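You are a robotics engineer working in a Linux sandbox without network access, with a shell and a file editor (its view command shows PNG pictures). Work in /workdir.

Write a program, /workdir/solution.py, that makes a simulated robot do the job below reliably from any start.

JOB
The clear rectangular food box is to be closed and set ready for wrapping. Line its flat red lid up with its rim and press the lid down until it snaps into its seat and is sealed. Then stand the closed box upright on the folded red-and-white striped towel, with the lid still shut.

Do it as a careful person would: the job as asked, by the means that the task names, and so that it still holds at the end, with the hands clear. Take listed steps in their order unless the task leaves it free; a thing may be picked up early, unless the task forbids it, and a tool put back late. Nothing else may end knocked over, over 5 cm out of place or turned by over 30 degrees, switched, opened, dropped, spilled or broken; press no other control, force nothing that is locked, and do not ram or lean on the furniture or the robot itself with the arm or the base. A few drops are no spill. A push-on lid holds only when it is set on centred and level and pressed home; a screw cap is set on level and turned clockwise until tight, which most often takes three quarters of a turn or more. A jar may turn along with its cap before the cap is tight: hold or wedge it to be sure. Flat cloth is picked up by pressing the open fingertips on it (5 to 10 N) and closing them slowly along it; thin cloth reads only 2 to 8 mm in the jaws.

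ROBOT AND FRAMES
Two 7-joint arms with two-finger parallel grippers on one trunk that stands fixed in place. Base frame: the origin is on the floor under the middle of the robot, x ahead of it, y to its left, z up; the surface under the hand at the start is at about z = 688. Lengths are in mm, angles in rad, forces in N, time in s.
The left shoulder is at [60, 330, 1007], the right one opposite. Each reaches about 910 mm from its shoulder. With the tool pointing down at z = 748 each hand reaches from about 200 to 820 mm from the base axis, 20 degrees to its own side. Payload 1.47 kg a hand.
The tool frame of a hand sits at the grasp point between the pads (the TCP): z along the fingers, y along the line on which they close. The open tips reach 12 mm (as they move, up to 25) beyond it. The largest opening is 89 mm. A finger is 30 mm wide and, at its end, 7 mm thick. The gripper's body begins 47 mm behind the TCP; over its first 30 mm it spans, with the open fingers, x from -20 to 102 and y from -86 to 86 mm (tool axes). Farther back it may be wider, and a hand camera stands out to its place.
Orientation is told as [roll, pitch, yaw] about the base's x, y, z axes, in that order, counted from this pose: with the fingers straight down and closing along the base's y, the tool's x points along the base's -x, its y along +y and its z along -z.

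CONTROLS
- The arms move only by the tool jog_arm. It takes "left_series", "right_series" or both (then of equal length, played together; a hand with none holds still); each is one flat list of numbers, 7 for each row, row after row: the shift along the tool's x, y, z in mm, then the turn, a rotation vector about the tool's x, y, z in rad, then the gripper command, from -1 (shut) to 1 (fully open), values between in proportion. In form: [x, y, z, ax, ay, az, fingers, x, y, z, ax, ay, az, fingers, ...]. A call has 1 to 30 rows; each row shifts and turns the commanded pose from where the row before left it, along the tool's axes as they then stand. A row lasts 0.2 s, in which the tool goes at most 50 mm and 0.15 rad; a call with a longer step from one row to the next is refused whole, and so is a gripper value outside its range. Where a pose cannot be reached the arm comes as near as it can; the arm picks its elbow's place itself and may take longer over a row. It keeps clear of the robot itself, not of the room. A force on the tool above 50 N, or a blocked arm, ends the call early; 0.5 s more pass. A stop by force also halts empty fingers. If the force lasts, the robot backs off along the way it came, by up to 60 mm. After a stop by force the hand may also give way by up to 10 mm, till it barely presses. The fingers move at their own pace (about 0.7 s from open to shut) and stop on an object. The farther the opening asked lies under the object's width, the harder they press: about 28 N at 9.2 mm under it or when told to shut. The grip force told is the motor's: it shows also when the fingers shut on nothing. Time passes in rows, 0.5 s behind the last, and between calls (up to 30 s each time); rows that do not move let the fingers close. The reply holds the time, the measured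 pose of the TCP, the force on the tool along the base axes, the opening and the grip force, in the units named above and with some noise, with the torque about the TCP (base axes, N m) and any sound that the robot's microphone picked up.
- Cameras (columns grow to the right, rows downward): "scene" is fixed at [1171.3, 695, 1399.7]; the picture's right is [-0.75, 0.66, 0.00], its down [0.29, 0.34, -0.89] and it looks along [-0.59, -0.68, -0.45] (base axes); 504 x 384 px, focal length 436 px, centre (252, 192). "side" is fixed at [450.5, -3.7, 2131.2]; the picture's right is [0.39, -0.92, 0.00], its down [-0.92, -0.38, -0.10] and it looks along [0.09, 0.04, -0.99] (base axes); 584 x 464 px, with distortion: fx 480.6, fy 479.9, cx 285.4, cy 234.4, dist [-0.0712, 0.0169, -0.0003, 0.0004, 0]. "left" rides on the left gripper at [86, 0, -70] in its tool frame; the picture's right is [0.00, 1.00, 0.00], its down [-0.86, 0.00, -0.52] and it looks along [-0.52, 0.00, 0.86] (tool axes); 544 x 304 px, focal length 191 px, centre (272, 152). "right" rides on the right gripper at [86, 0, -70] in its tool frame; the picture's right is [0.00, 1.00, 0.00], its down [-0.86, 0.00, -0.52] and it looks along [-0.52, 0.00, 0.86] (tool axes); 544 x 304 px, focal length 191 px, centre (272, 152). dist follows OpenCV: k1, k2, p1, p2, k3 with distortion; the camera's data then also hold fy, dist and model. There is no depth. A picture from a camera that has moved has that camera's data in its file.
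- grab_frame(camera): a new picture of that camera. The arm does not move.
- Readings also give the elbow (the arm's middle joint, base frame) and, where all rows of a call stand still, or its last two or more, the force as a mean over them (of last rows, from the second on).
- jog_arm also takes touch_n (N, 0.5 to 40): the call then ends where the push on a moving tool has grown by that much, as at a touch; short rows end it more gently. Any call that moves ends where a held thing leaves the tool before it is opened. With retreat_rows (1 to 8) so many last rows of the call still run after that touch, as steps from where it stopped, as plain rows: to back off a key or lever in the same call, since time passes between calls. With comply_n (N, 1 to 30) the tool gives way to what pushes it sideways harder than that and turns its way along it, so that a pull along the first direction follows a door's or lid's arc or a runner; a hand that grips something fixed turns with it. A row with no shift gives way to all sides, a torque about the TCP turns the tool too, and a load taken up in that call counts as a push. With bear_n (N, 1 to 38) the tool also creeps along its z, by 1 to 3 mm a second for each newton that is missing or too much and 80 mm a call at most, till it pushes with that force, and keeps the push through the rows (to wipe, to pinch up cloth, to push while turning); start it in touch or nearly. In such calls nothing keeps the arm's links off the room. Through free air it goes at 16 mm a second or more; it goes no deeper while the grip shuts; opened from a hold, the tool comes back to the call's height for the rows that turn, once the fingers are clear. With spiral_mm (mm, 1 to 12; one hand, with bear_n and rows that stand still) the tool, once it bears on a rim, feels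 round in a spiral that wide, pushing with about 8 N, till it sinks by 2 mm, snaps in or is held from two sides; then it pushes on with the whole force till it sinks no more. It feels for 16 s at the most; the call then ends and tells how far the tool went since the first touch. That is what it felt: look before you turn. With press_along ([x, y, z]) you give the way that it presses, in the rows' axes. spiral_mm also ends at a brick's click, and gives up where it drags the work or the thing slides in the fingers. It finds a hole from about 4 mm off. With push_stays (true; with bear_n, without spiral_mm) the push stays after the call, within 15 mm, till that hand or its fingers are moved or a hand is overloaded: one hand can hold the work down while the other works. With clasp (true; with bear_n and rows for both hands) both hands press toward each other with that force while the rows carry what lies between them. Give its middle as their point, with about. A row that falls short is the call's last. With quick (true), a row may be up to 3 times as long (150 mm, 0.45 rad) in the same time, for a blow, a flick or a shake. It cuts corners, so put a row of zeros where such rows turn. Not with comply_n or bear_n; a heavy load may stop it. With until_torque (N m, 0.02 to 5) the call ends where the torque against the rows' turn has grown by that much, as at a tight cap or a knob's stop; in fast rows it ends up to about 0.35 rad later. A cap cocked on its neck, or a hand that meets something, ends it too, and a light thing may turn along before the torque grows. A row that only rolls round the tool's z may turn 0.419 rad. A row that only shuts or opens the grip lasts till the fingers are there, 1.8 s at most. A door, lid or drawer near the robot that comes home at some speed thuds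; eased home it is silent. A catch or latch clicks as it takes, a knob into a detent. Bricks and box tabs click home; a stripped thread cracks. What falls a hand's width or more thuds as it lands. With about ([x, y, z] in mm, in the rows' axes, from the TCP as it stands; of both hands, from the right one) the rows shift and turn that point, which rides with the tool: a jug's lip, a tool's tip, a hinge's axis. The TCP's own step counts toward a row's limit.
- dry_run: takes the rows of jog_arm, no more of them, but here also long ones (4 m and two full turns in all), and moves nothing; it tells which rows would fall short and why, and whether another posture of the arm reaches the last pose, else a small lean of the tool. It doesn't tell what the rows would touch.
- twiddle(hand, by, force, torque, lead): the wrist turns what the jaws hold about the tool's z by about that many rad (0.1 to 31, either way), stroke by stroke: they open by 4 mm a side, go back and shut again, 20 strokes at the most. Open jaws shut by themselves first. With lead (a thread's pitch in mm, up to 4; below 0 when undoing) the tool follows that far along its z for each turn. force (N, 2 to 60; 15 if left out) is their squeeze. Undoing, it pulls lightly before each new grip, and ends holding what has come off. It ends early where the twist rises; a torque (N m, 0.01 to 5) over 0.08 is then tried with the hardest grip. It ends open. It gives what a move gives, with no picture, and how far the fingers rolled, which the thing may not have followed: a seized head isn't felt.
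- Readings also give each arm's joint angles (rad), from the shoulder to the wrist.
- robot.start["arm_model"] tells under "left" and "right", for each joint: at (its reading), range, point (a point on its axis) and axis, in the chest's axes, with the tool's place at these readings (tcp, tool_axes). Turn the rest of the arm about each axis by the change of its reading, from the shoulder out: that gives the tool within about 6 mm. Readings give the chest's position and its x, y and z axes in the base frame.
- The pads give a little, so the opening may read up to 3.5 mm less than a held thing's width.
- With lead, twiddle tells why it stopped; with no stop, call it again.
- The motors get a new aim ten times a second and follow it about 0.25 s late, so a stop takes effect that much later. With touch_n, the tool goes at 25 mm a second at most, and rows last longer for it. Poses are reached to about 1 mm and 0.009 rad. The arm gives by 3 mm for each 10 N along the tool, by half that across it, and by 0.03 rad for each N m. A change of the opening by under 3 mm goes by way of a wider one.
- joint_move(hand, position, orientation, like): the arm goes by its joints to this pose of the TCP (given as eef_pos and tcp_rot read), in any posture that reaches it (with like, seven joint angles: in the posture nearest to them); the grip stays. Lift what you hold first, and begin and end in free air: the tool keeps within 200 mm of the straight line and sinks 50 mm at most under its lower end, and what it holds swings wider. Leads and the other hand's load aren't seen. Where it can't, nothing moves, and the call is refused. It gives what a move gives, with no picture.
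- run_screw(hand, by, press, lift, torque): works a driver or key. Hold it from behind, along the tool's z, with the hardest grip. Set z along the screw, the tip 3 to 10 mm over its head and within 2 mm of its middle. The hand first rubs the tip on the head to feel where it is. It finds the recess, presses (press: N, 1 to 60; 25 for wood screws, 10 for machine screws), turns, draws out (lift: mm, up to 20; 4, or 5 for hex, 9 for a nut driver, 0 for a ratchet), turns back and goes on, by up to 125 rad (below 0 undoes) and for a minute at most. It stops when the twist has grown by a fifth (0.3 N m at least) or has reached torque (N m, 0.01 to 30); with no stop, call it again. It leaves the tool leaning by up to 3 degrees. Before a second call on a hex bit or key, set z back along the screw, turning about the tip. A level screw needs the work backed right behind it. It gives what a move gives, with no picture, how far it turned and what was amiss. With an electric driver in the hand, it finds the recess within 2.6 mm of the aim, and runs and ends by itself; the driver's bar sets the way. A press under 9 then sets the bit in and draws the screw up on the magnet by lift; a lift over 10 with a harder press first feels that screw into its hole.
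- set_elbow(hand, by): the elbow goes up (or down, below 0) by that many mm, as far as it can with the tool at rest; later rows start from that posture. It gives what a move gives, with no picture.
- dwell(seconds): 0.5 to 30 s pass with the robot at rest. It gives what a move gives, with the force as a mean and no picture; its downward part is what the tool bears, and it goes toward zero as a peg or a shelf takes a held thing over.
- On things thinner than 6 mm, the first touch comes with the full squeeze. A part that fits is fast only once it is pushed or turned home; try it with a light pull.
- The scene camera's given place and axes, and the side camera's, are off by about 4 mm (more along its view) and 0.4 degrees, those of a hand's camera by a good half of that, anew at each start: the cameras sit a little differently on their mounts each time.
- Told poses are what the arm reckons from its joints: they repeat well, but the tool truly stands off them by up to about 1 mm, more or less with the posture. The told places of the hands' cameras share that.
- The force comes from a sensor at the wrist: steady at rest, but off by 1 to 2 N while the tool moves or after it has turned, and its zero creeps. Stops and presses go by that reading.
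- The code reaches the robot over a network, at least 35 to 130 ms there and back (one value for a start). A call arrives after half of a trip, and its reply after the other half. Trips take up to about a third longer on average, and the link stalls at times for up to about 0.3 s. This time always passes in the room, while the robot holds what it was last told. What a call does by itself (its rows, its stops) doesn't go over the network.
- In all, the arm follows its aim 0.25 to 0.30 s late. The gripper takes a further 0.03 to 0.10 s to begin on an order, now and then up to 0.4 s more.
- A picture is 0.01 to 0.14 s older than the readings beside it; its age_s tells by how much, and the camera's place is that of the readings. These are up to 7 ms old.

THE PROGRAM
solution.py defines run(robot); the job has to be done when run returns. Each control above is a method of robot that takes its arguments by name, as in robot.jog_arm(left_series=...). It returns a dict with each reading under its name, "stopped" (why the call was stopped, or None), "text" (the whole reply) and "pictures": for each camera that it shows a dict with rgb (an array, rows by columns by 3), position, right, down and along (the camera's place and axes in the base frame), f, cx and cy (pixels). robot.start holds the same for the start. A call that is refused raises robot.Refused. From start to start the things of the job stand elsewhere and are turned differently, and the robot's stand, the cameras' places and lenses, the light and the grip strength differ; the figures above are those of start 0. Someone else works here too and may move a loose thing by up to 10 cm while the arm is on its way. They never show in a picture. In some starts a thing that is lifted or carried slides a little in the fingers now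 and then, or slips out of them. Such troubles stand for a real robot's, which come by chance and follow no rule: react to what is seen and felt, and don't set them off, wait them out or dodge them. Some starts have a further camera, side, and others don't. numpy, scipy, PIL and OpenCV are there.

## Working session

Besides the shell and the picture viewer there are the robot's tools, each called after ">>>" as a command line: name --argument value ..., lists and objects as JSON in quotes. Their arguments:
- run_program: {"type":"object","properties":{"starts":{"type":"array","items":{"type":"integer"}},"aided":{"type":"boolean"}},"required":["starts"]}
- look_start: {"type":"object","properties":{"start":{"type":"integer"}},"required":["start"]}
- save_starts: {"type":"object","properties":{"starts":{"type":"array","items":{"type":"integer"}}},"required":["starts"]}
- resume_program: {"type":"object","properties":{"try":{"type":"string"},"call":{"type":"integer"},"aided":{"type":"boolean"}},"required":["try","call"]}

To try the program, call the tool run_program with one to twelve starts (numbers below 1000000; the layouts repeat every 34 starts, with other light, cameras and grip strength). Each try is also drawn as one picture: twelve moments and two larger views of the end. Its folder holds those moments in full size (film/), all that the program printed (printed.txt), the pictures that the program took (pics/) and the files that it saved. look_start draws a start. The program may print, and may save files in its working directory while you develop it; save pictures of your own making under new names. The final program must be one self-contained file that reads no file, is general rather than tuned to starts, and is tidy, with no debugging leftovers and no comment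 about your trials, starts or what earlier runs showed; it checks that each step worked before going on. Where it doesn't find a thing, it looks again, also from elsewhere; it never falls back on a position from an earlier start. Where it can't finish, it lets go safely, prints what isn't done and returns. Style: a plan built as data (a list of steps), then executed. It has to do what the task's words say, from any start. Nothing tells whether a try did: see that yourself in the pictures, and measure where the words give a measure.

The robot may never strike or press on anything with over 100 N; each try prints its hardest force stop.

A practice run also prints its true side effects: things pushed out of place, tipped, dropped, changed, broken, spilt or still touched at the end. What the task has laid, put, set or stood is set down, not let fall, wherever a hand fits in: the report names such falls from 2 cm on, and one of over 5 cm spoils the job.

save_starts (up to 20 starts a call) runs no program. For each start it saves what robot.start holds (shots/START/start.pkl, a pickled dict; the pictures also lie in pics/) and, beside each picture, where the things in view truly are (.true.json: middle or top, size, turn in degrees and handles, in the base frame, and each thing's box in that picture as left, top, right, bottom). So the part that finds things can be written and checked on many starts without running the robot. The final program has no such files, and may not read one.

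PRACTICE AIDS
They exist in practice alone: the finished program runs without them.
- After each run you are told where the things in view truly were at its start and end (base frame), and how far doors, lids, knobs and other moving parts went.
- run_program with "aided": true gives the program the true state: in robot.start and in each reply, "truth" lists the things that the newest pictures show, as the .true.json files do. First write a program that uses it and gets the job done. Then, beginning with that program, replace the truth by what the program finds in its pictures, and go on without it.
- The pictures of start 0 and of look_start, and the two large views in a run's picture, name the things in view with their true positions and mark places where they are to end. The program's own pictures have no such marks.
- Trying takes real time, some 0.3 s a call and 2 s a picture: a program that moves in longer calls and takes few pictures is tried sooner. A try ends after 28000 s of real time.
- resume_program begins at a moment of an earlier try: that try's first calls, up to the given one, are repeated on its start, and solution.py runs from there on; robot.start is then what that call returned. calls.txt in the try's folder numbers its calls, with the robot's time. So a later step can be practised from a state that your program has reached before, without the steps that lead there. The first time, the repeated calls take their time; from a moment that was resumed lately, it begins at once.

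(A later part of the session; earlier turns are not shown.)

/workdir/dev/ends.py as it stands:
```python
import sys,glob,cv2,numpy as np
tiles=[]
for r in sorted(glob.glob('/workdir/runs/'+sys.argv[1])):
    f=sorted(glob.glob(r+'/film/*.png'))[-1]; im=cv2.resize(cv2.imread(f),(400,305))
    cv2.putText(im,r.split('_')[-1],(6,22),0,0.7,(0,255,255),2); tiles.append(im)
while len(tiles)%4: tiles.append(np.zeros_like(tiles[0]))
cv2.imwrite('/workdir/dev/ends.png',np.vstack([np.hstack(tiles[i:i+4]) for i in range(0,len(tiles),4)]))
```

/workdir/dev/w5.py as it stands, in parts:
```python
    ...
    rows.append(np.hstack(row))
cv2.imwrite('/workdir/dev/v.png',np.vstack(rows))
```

View /workdir/dev/ends.png

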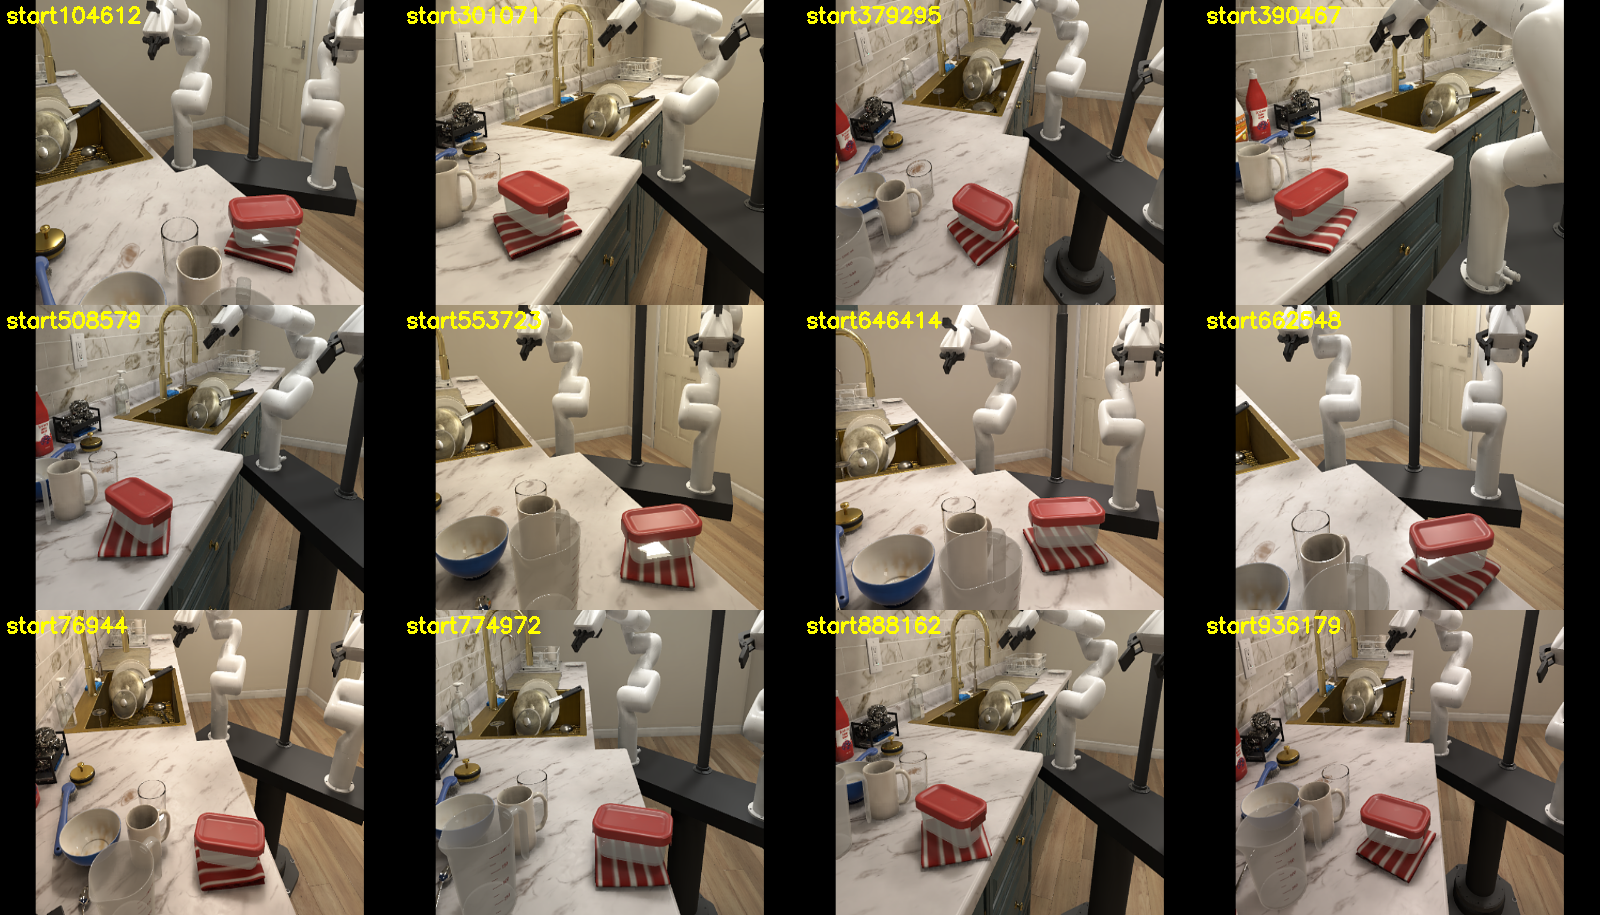

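>>> run_program --starts '[528549,776915,740252,72752,67959,814917,781866,345283,721342,644235,759291,916051]'

```text
start 528549: the program ran to its end; ended at 156 s after 118 calls; force stops 0; side effects: none; picture: runs/050_start528549/film.png
truly, at the start (base frame, mm): food box middle [773.0, -210.0, 940.0], turned 151.0 degrees; folded tea towel middle [733.0, 145.0, 918.0], turned 158.0 degrees; lid middle [552.0, 14.0, 928.0], turned -135.0 degrees
truly, at the end (base frame, mm): food box middle [725.0, 145.0, 957.0], turned 117.0 degrees; folded tea towel middle [733.0, 145.0, 918.0], turned 158.0 degrees
truly, parts that move: wide unit top drawer slides from 0 (shut) to 420 (open) mm: 0 at the start, 0 to 0 on the way, 0 at the end
   0.0 s  find the lid, the box and the towel
   5.5 s  look at the lid from close by
  11.9 s  slide the box to where both arms reach
  40.5 s  pick up the lid
  59.0 s  line the lid up with the rim
  88.6 s  press the lid home
 102.8 s  pick up the closed box
 122.7 s  stand the box on the towel
 137.2 s  clear the hands and check the result
Done: the closed box stands on the towel.

start 776915: the program ran to its end; ended at 162 s after 127 calls; force stops 0; side effects: none; picture: runs/050_start776915/film.png
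truly, at the start (base frame, mm): food box middle [750.0, -175.0, 940.0], turned -134.0 degrees; folded tea towel middle [786.0, 196.0, 918.0], turned -105.0 degrees; lid middle [516.0, -21.0, 928.0], turned -135.0 degrees
truly, at the end (base frame, mm): food box middle [781.0, 201.0, 957.0], turned -59.0 degrees; folded tea towel middle [786.0, 196.0, 918.0], turned -105.0 degrees
truly, parts that move: wide unit top drawer slides from 0 (shut) to 420 (open) mm: 0 at the start, 0 to 0 on the way, 0 at the end
   0.0 s  find the lid, the box and the towel
   5.4 s  look at the lid from close by
  11.8 s  slide the box to where both arms reach
          setback: the box is 34 mm from where it was
  22.3 s  find the lid, the box and the towel
  24.1 s  look at the lid from close by
  30.6 s  slide the box to where both arms reach
  50.5 s  pick up the lid
  66.3 s  line the lid up with the rim
  94.4 s  press the lid home
 108.8 s  pick up the closed box
 128.4 s  stand the box on the towel
 144.0 s  clear the hands and check the result
Done: the closed box stands on the towel.

start 740252: the program ran to its end; ended at 144 s after 117 calls; force stops 0; side effects: none; picture: runs/050_start740252/film.png
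truly, at the start (base frame, mm): food box middle [548.0, 251.0, 940.0], turned 28.0 degrees; folded tea towel middle [365.0, 595.0, 918.0], turned 153.0 degrees; tumbler middle [585.0, 515.0, 956.0], turned -90.0 degrees; lid middle [330.0, 300.0, 928.0], turned -90.0 degrees; mug middle [588.0, 625.0, 965.0], turned -150.0 degrees; measuring jug middle [625.0, 785.0, 982.0], turned -130.0 degrees; cereal bowl middle [740.0, 610.0, 944.0], turned -90.0 degrees; wide unit top drawer middle [496.0, 392.0, 729.0], slid to 0.0 (shut 0.0, open 420.0)
truly, at the end (base frame, mm): food box middle [364.0, 593.0, 957.0], turned 103.0 degrees; folded tea towel middle [365.0, 595.0, 918.0], turned 154.0 degrees; spray boost button middle [702.0, -446.0, 1164.0], slid to -0.0 (shut 0.0, open 2.0); spray head middle [720.0, -447.0, 1159.0], slid to -0.0 (shut 0.0, open 70.0); lid middle [364.0, 593.0, 986.0], turned -77.0 degrees; tumbler middle [585.0, 515.0, 956.0], turned -90.0 degrees
truly, parts that move: wide unit top drawer slides from 0 (shut) to 420 (open) mm: 0 at the start, 0 to 0 on the way, 0 at the end; spray boost button slides from 0 (shut) to 2 (open) mm: -0 at the start, -0 to -0 on the way, -0 at the end; spray head slides from 0 (shut) to 70 (open) mm: -0 at the start, -0 to -0 on the way, -0 at the end
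   0.0 s  find the lid, the box and the towel
  10.9 s  look at the lid from close by
  18.3 s  slide the box to where both arms reach
  41.6 s  pick up the lid
  56.0 s  line the lid up with the rim
  81.3 s  press the lid home
  95.3 s  pick up the closed box
 114.6 s  stand the box on the towel
 129.7 s  clear the hands and check the result
Done: the closed box stands on the towel.

start 72752: the program ran to its end; ended at 161 s after 115 calls; force stops 0; side effects: none; picture: runs/050_start72752/film.png
truly, at the start (base frame, mm): food box middle [832.0, -228.0, 940.0], turned -59.0 degrees; folded tea towel middle [758.0, 96.0, 918.0], turned 31.0 degrees; lid middle [552.0, -56.0, 928.0], turned -135.0 degrees
truly, at the end (base frame, mm): food box middle [757.0, 97.0, 957.0], turned -58.0 degrees; folded tea towel middle [758.0, 96.0, 918.0], turned 31.0 degrees
truly, parts that move: wide unit top drawer slides from 0 (shut) to 420 (open) mm: 0 at the start, 0 to 0 on the way, 0 at the end
   0.0 s  find the lid, the box and the towel
   5.5 s  look at the lid from close by
  12.3 s  slide the box to where both arms reach
  37.0 s  pick up the lid
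  56.9 s  line the lid up with the rim
  86.8 s  press the lid home
 102.6 s  pick up the closed box
 125.2 s  stand the box on the towel
 142.4 s  clear the hands and check the result
Done: the closed box stands on the towel.

start 67959: the program ran to its end; ended at 153 s after 113 calls; force stops 0; side effects: none; picture: runs/050_start67959/film.png
truly, at the start (base frame, mm): food box middle [673.0, -226.0, 940.0], turned -87.0 degrees; folded tea towel middle [734.0, 167.0, 918.0], turned -122.0 degrees; lid middle [481.0, -56.0, 928.0], turned -135.0 degrees
truly, at the end (base frame, mm): food box middle [734.0, 165.0, 957.0], turned -63.0 degrees; folded tea towel middle [734.0, 167.0, 918.0], turned -122.0 degrees
truly, parts that move: wide unit top drawer slides from 0 (shut) to 420 (open) mm: 0 at the start, 0 to 0 on the way, 0 at the end
   0.0 s  find the lid, the box and the towel
   5.6 s  look at the lid from close by
  12.2 s  slide the box to where both arms reach
  34.1 s  pick up the lid
  51.4 s  line the lid up with the rim
  80.2 s  press the lid home
  94.9 s  pick up the closed box
 115.2 s  stand the box on the towel
 134.4 s  clear the hands and check the result
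Done: the closed box stands on the towel.

start 814917: the program ran to its end; ended at 145 s after 115 calls; force stops 0; side effects: none; picture: runs/050_start814917/film.png
truly, at the start (base frame, mm): food box middle [770.0, -245.0, 940.0], turned 14.0 degrees; folded tea towel middle [713.0, 89.0, 918.0], turned 52.0 degrees; lid middle [516.0, -21.0, 928.0], turned -135.0 degrees
truly, at the end (base frame, mm): food box middle [708.0, 87.0, 957.0], turned 116.0 degrees; folded tea towel middle [713.0, 89.0, 918.0], turned 52.0 degrees
truly, parts that move: wide unit top drawer slides from 0 (shut) to 420 (open) mm: 0 at the start, 0 to 0 on the way, 0 at the end
   0.0 s  find the lid, the box and the towel
   5.4 s  look at the lid from close by
  12.8 s  slide the box to where both arms reach
  35.7 s  pick up the lid
  51.3 s  line the lid up with the rim
  80.5 s  press the lid home
  95.1 s  pick up the closed box
 114.0 s  stand the box on the towel
 128.3 s  clear the hands and check the result
Done: the closed box stands on the towel.

start 781866: the program ran to its end; ended at 159 s after 115 calls; force stops 0; side effects: none; picture: runs/050_start781866/film.png
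truly, at the start (base frame, mm): food box middle [726.0, -274.0, 940.0], turned 162.0 degrees; folded tea towel middle [827.0, 197.0, 918.0], turned -136.0 degrees; spray boost button middle [252.0, -812.0, 1164.0], slid to -0.0 (shut 0.0, open 2.0); spray head middle [264.0, -825.0, 1159.0], slid to -0.0 (shut 0.0, open 70.0); tap spout middle [357.0, -920.0, 1256.0], turned to -0.0 degrees (shut 0.0, open 75.0); lid middle [516.0, -21.0, 928.0], turned -135.0 degrees; soap pump middle [693.0, -762.0, 1092.0], slid to -0.0 (shut 0.0, open 13.0); tap lever middle [361.0, -1034.0, 1049.0], turned to 0.0 degrees (shut 0.0, open 32.0); steel pot middle [278.0, -659.0, 764.0], turned -135.0 degrees
truly, at the end (base frame, mm): food box middle [830.0, 196.0, 957.0], turned 116.0 degrees; folded tea towel middle [827.0, 197.0, 918.0], turned -136.0 degrees
truly, parts that move: spray boost button slides from 0 (shut) to 2 (open) mm: -0 at the start, -0 to -0 on the way, -0 at the end; spray head slides from 0 (shut) to 70 (open) mm: -0 at the start, -0 to -0 on the way, -0 at the end; tap spout turns from 0 (shut) to 75 (open) degrees: -0 at the start, -0 to -0 on the way, -0 at the end; soap pump slides from 0 (shut) to 13 (open) mm: -0 at the start, -0 to -0 on the way, -0 at the end; tap lever turns from 0 (shut) to 32 (open) degrees: 0 at the start, 0 to 0 on the way, 0 at the end; wide unit top drawer slides from 0 (shut) to 420 (open) mm: 0 at the start, 0 to 0 on the way, 0 at the end; dial turns from 0 (shut) to 355 (open) degrees: 0 at the start, 0 to 0 on the way, 0 at the end; kettle switch turns from 0 (shut) to 14 (open) degrees: 0 at the start, 0 to 0 on the way, 0 at the end
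   0.0 s  find the lid, the box and the towel
   5.5 s  look at the lid from close by
  12.6 s  slide the box to where both arms reach
  38.4 s  pick up the lid
  55.2 s  line the lid up with the rim
  86.1 s  press the lid home
 101.4 s  pick up the closed box
 122.8 s  stand the box on the towel
 145.1 s  clear the hands and check the result
Done: the closed box stands on the towel.

start 345283: the program ran to its end; ended at 149 s after 115 calls; force stops 0; side effects: none; picture: runs/050_start345283/film.png
truly, at the start (base frame, mm): food box middle [624.0, -224.0, 940.0], turned 0.0 degrees; folded tea towel middle [663.0, 104.0, 918.0], turned 114.0 degrees; lid middle [481.0, -56.0, 928.0], turned -135.0 degrees
truly, at the end (base frame, mm): food box middle [660.0, 103.0, 957.0], turned -64.0 degrees; folded tea towel middle [663.0, 104.0, 918.0], turned 114.0 degrees; lid middle [660.0, 103.0, 986.0], turned -64.0 degrees
truly, parts that move: wide unit top drawer slides from 0 (shut) to 420 (open) mm: 0 at the start, 0 to 0 on the way, 0 at the end
   0.0 s  find the lid, the box and the towel
   5.4 s  look at the lid from close by
  11.7 s  slide the box to where both arms reach
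  34.2 s  pick up the lid
  50.6 s  line the lid up with the rim
  80.7 s  press the lid home
  95.0 s  pick up the closed box
 114.8 s  stand the box on the towel
 129.6 s  clear the hands and check the result
Done: the closed box stands on the towel.

start 721342: the program ran to its end; ended at 160 s after 115 calls; force stops 0; side effects: none; picture: runs/050_start721342/film.png
truly, at the start (base frame, mm): food box middle [698.0, -262.0, 940.0], turned -122.0 degrees; folded tea towel middle [761.0, 118.0, 918.0], turned -167.0 degrees; lid middle [516.0, -92.0, 928.0], turned -135.0 degrees
truly, at the end (base frame, mm): food box middle [756.0, 119.0, 957.0], turned -63.0 degrees; folded tea towel middle [761.0, 118.0, 918.0], turned -167.0 degrees
truly, parts that move: wide unit top drawer slides from 0 (shut) to 420 (open) mm: 0 at the start, 0 to 0 on the way, 0 at the end
   0.0 s  find the lid, the box and the towel
   5.5 s  look at the lid from close by
  11.8 s  slide the box to where both arms reach
  35.9 s  pick up the lid
  55.5 s  line the lid up with the rim
  85.3 s  press the lid home
 101.0 s  pick up the closed box
 122.1 s  stand the box on the towel
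 140.7 s  clear the hands and check the result
Done: the closed box stands on the towel.

start 644235: the program ran to its end; ended at 169 s after 126 calls; force stops 0; side effects: none; picture: runs/050_start644235/film.png
truly, at the start (base frame, mm): food box middle [610.0, 409.0, 940.0], turned 49.0 degrees; folded tea towel middle [384.0, 552.0, 918.0], turned 67.0 degrees; spray boost button middle [702.0, -396.0, 1164.0], slid to -0.0 (shut 0.0, open 2.0); spray head middle [720.0, -397.0, 1159.0], slid to -0.0 (shut 0.0, open 70.0); lid middle [330.0, 350.0, 928.0], turned -90.0 degrees; tap spout middle [852.0, -398.0, 1256.0], turned to -0.0 degrees (shut 0.0, open 75.0)
truly, at the end (base frame, mm): food box middle [380.0, 552.0, 957.0], turned 101.0 degrees; folded tea towel middle [384.0, 552.0, 918.0], turned 67.0 degrees; spray boost button middle [702.0, -396.0, 1164.0], slid to -0.0 (shut 0.0, open 2.0); lid middle [380.0, 552.0, 986.0], turned -79.0 degrees; spray head middle [720.0, -397.0, 1159.0], slid to -0.0 (shut 0.0, open 70.0); tumbler middle [585.0, 565.0, 956.0], turned -90.0 degrees
truly, parts that move: spray boost button slides from 0 (shut) to 2 (open) mm: -0 at the start, -0 to -0 on the way, -0 at the end; spray head slides from 0 (shut) to 70 (open) mm: -0 at the start, -0 to -0 on the way, -0 at the end; tap spout turns from 0 (shut) to 75 (open) degrees: -0 at the start, -0 to -0 on the way, -0 at the end; wide unit top drawer slides from 0 (shut) to 420 (open) mm: 0 at the start, 0 to 0 on the way, 0 at the end
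   0.0 s  find the lid, the box and the towel
   5.4 s  look at the lid from close by
  10.9 s  slide the box to where both arms reach
          setback: the box is 63 mm from where it was
  27.2 s  find the lid, the box and the towel
  29.0 s  look at the lid from close by
  34.7 s  slide the box to where both arms reach
  60.1 s  pick up the lid
  76.7 s  line the lid up with the rim
 102.6 s  press the lid home
 118.0 s  pick up the closed box
 138.5 s  stand the box on the towel
 153.6 s  clear the hands and check the result
Done: the closed box stands on the towel.

start 759291: the program ran to its end; ended at 141 s after 113 calls; force stops 0; side effects: none; picture: runs/050_start759291/film.png
truly, at the start (base frame, mm): food box middle [610.0, 409.0, 940.0], turned 49.0 degrees; folded tea towel middle [384.0, 552.0, 918.0], turned 67.0 degrees; lid middle [330.0, 350.0, 928.0], turned -90.0 degrees; tumbler middle [585.0, 565.0, 956.0], turned -90.0 degrees; spray boost button middle [702.0, -396.0, 1164.0], slid to -0.0 (shut 0.0, open 2.0); spray head middle [720.0, -397.0, 1159.0], slid to -0.0 (shut 0.0, open 70.0); mug middle [588.0, 675.0, 965.0], turned -150.0 degrees
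truly, at the end (base frame, mm): food box middle [380.0, 546.0, 957.0], turned 103.0 degrees; folded tea towel middle [384.0, 552.0, 918.0], turned 67.0 degrees; spray boost button middle [702.0, -396.0, 1164.0], slid to -0.0 (shut 0.0, open 2.0); lid middle [380.0, 546.0, 986.0], turned -77.0 degrees; spray head middle [720.0, -397.0, 1159.0], slid to -0.0 (shut 0.0, open 70.0); tumbler middle [585.0, 565.0, 956.0], turned -90.0 degrees
truly, parts that move: spray boost button slides from 0 (shut) to 2 (open) mm: -0 at the start, -0 to -0 on the way, -0 at the end; spray head slides from 0 (shut) to 70 (open) mm: -0 at the start, -0 to -0 on the way, -0 at the end; wide unit top drawer slides from 0 (shut) to 420 (open) mm: 0 at the start, 0 to 0 on the way, 0 at the end
   0.0 s  find the lid, the box and the towel
   5.4 s  look at the lid from close by
  10.4 s  slide the box to where both arms reach
  34.2 s  pick up the lid
  52.0 s  line the lid up with the rim
  78.2 s  press the lid home
  92.9 s  pick up the closed box
 112.8 s  stand the box on the towel
 127.2 s  clear the hands and check the result
Done: the closed box stands on the towel.

start 916051: the program ran to its end; ended at 150 s after 116 calls; force stops 0; side effects: none; picture: runs/050_start916051/film.png
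truly, at the start (base frame, mm): food box middle [710.0, -325.0, 940.0], turned -17.0 degrees; folded tea towel middle [781.0, 159.0, 918.0], turned 109.0 degrees; lid middle [481.0, -56.0, 928.0], turned -135.0 degrees
truly, at the end (base frame, mm): food box middle [781.0, 156.0, 957.0], turned -63.0 degrees; folded tea towel middle [785.0, 166.0, 918.0], turned 110.0 degrees
truly, parts that move: wide unit top drawer slides from 0 (shut) to 420 (open) mm: 0 at the start, 0 to 0 on the way, 0 at the end; dial turns from 0 (shut) to 355 (open) degrees: 0 at the start, 0 to 0 on the way, 0 at the end
   0.0 s  find the lid, the box and the towel
   5.4 s  look at the lid from close by
  12.1 s  slide the box to where both arms reach
  35.6 s  pick up the lid
  52.5 s  line the lid up with the rim
  82.5 s  press the lid home
  97.7 s  pick up the closed box
 117.1 s  stand the box on the towel
 135.6 s  clear the hands and check the result
Done: the closed box stands on the towel.
```

```bash
cd /workdir && python dev/ends.py '050_*'; md5sum solution.py dev/final_e.py; awk '$2>114 && $2<138' runs/050_start916051/calls.txt | tr '\n' ';'; echo; ls runs/050_start916051/pics | tail -32 | grep png | tr '\n' ' '
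```

```text
786c81ffa70bd7f72098dee1c7b0a21b  solution.py
786c81ffa70bd7f72098dee1c7b0a21b  dev/final_e.py
72 115.6 s jog_arm;73 115.6 s grab_frame;74 117.1 s jog_arm;75 117.2 s grab_frame;76 118.2 s jog_arm;77 118.3 s grab_frame;78 118.4 s grab_frame;79 118.5 s grab_frame;80 118.6 s grab_frame;81 118.6 s grab_frame;82 120.0 s jog_arm;83 120.0 s grab_frame;84 120.1 s grab_frame;85 120.2 s grab_frame;86 120.2 s grab_frame;87 120.3 s grab_frame;88 122.4 s jog_arm;89 122.5 s grab_frame;90 122.6 s grab_frame;91 122.7 s grab_frame;92 122.7 s grab_frame;93 122.8 s grab_frame;94 124.9 s jog_arm;95 125.0 s grab_frame;96 125.1 s grab_frame;97 125.2 s grab_frame;98 125.2 s grab_frame;99 125.3 s grab_frame;100 131.2 s jog_arm;101 132.4 s jog_arm;102 134.4 s jog_arm;103 135.6 s jog_arm;104 135.7 s grab_frame;105 136.8 s jog_arm;106 137.6 s jog_arm;
106_left.png 107_left.png 108_right.png 109_scene.png 110_side.png 112_left.png 113_left.png 114_right.png 115_scene.png 116_side.png 122_left.png 129_left.png 130_left.png 131_right.png 132_scene.png 133_side.png 
```

View /workdir/dev/ends.png

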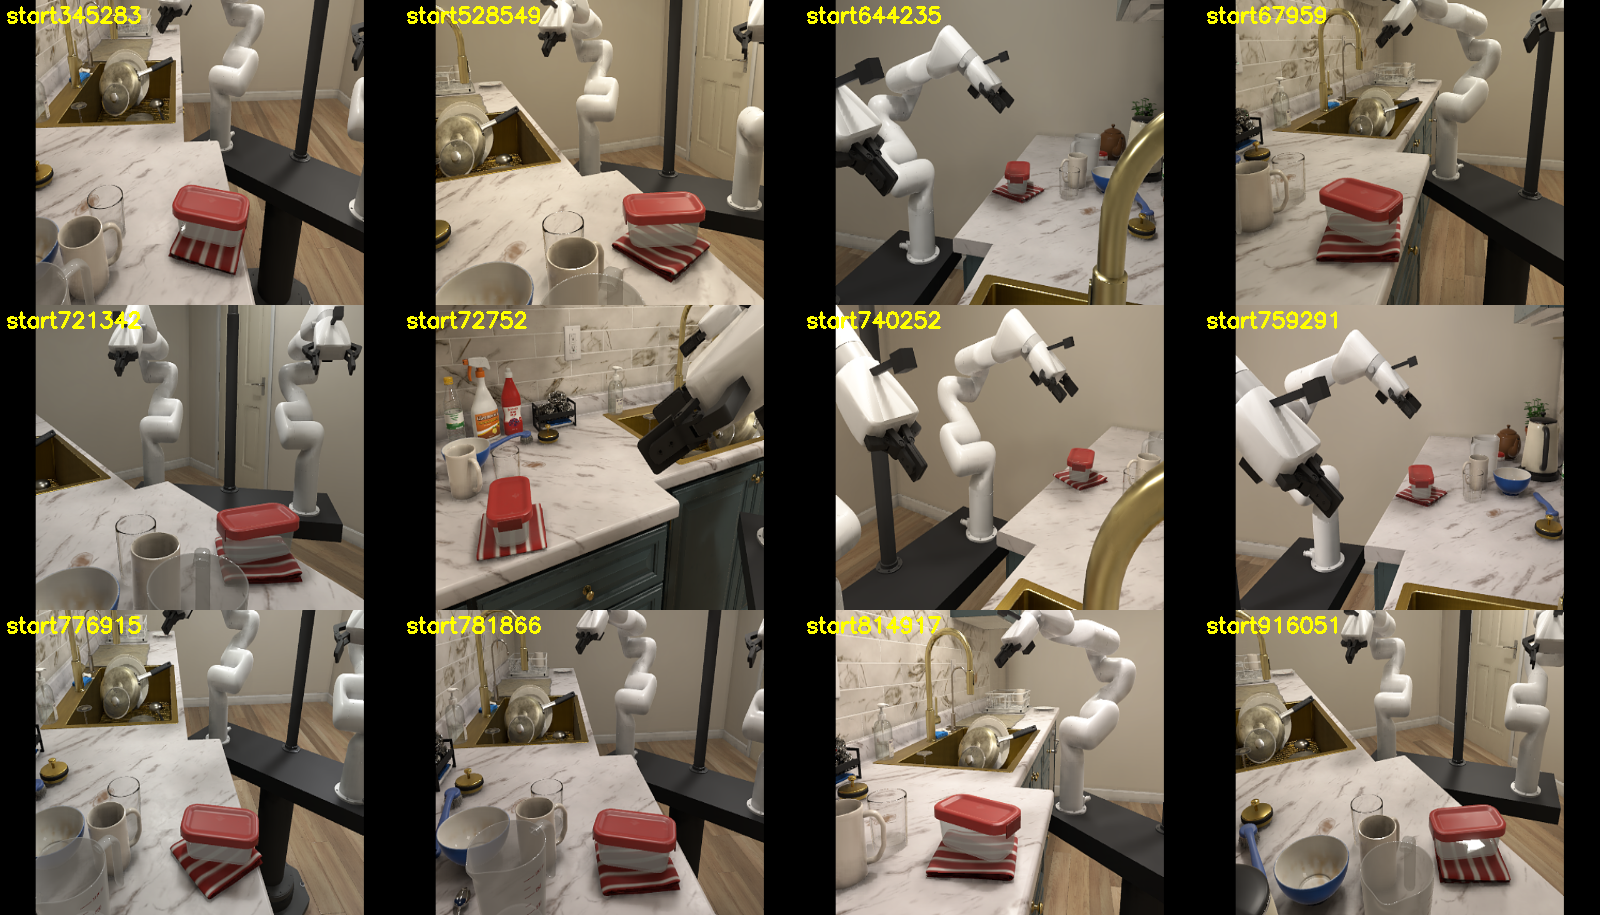

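```bash
cd /workdir && python - <<'E'
import cv2,glob,numpy as np
fs=sorted(glob.glob('runs/050_start916051/pics/*_scene.png'))[-6:]
tiles=[]
for f in fs:
    im=cv2.imread(f); h,w=im.shape[:2]
    im=cv2.resize(im[h//3:,w//4:],None,fx=1.15,fy=1.15); cv2.putText(im,f.split('/')[-1],(5,20),0,0.6,(0,255,255),2); tiles.append(im)
cv2.imwrite('dev/v.png',np.vstack([np.hstack(tiles[:3]),np.hstack(tiles[3:])]))
E
grep -h setback runs/049_*/printed.txt runs/050_*/printed.txt | sed 's/[0-9]\+ mm/N mm/' | sort | uniq -c; grep -l "^Done" runs/049_*/printed.txt runs/050_*/printed.txt | wc -l
```

```text
      1           setback: the box has slipped too far in the jaws
      3           setback: the box is N mm from where it was
      2           setback: the box is no longer where it was put
      1           setback: the box is not to be seen
24
```

View /workdir/dev/v.png

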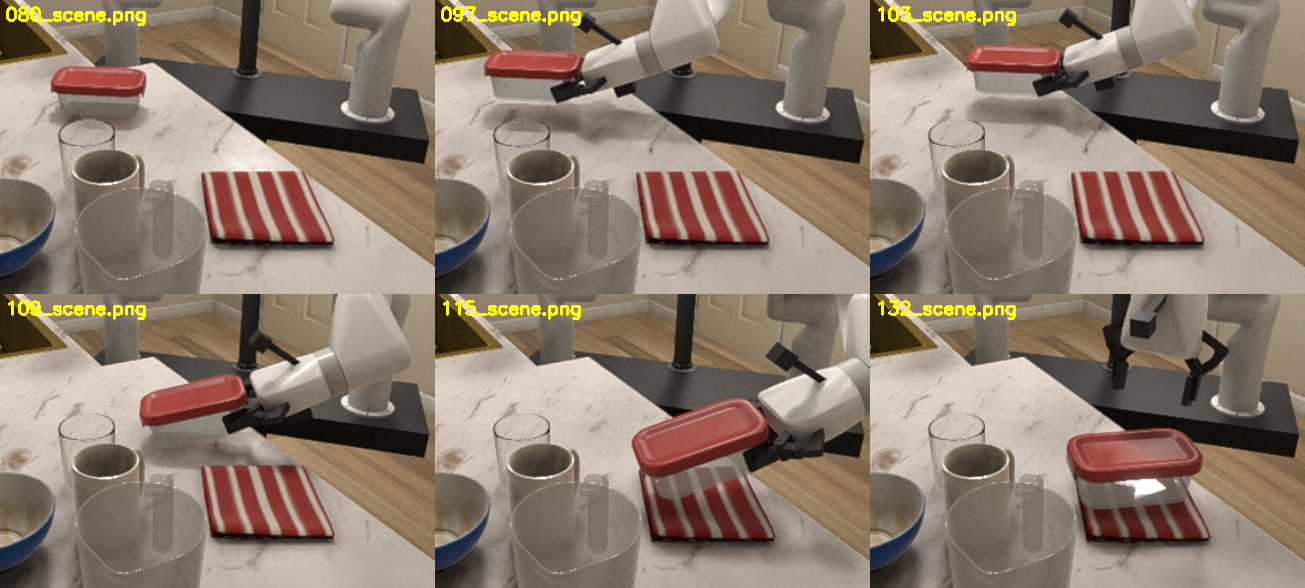

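```bash
cd /workdir && for d in runs/047_* runs/049_* runs/050_*; do ls $d/pics | grep -q side || echo "no side: $d"; done; cmp solution.py dev/final_e.py && echo same; grep -n -i -E "truth|open\(|pickle|trial|debug|start [0-9]|TODO" solution.py; grep -E "^(import|from) " solution.py; wc -l solution.py
```

```text
same
461:        todo = np.arange(len(q))
463:            tool, points, axes = self.forward(q[todo])
464:            twist = poses[todo, :3, :3] @ np.swapaxes(tool[:, :3, :3], 1, 2)
465:            miss = np.c_[(at(poses[todo]) - at(tool)) / 300, Rotation.from_matrix(twist).as_rotvec()]
470:            q[todo] += step / np.maximum(1, np.abs(step).max(1, keepdims=True) / 0.4)
471:            todo = todo[np.linalg.norm(miss, axis=1) > 4e-3]
472:            if not len(todo):
480:        room[todo] = -1
import contextlib
import copy
import itertools
import math
import re
from collections import namedtuple
import cv2
import numpy as np
from scipy.spatial.transform import Rotation
1353 solution.py
```

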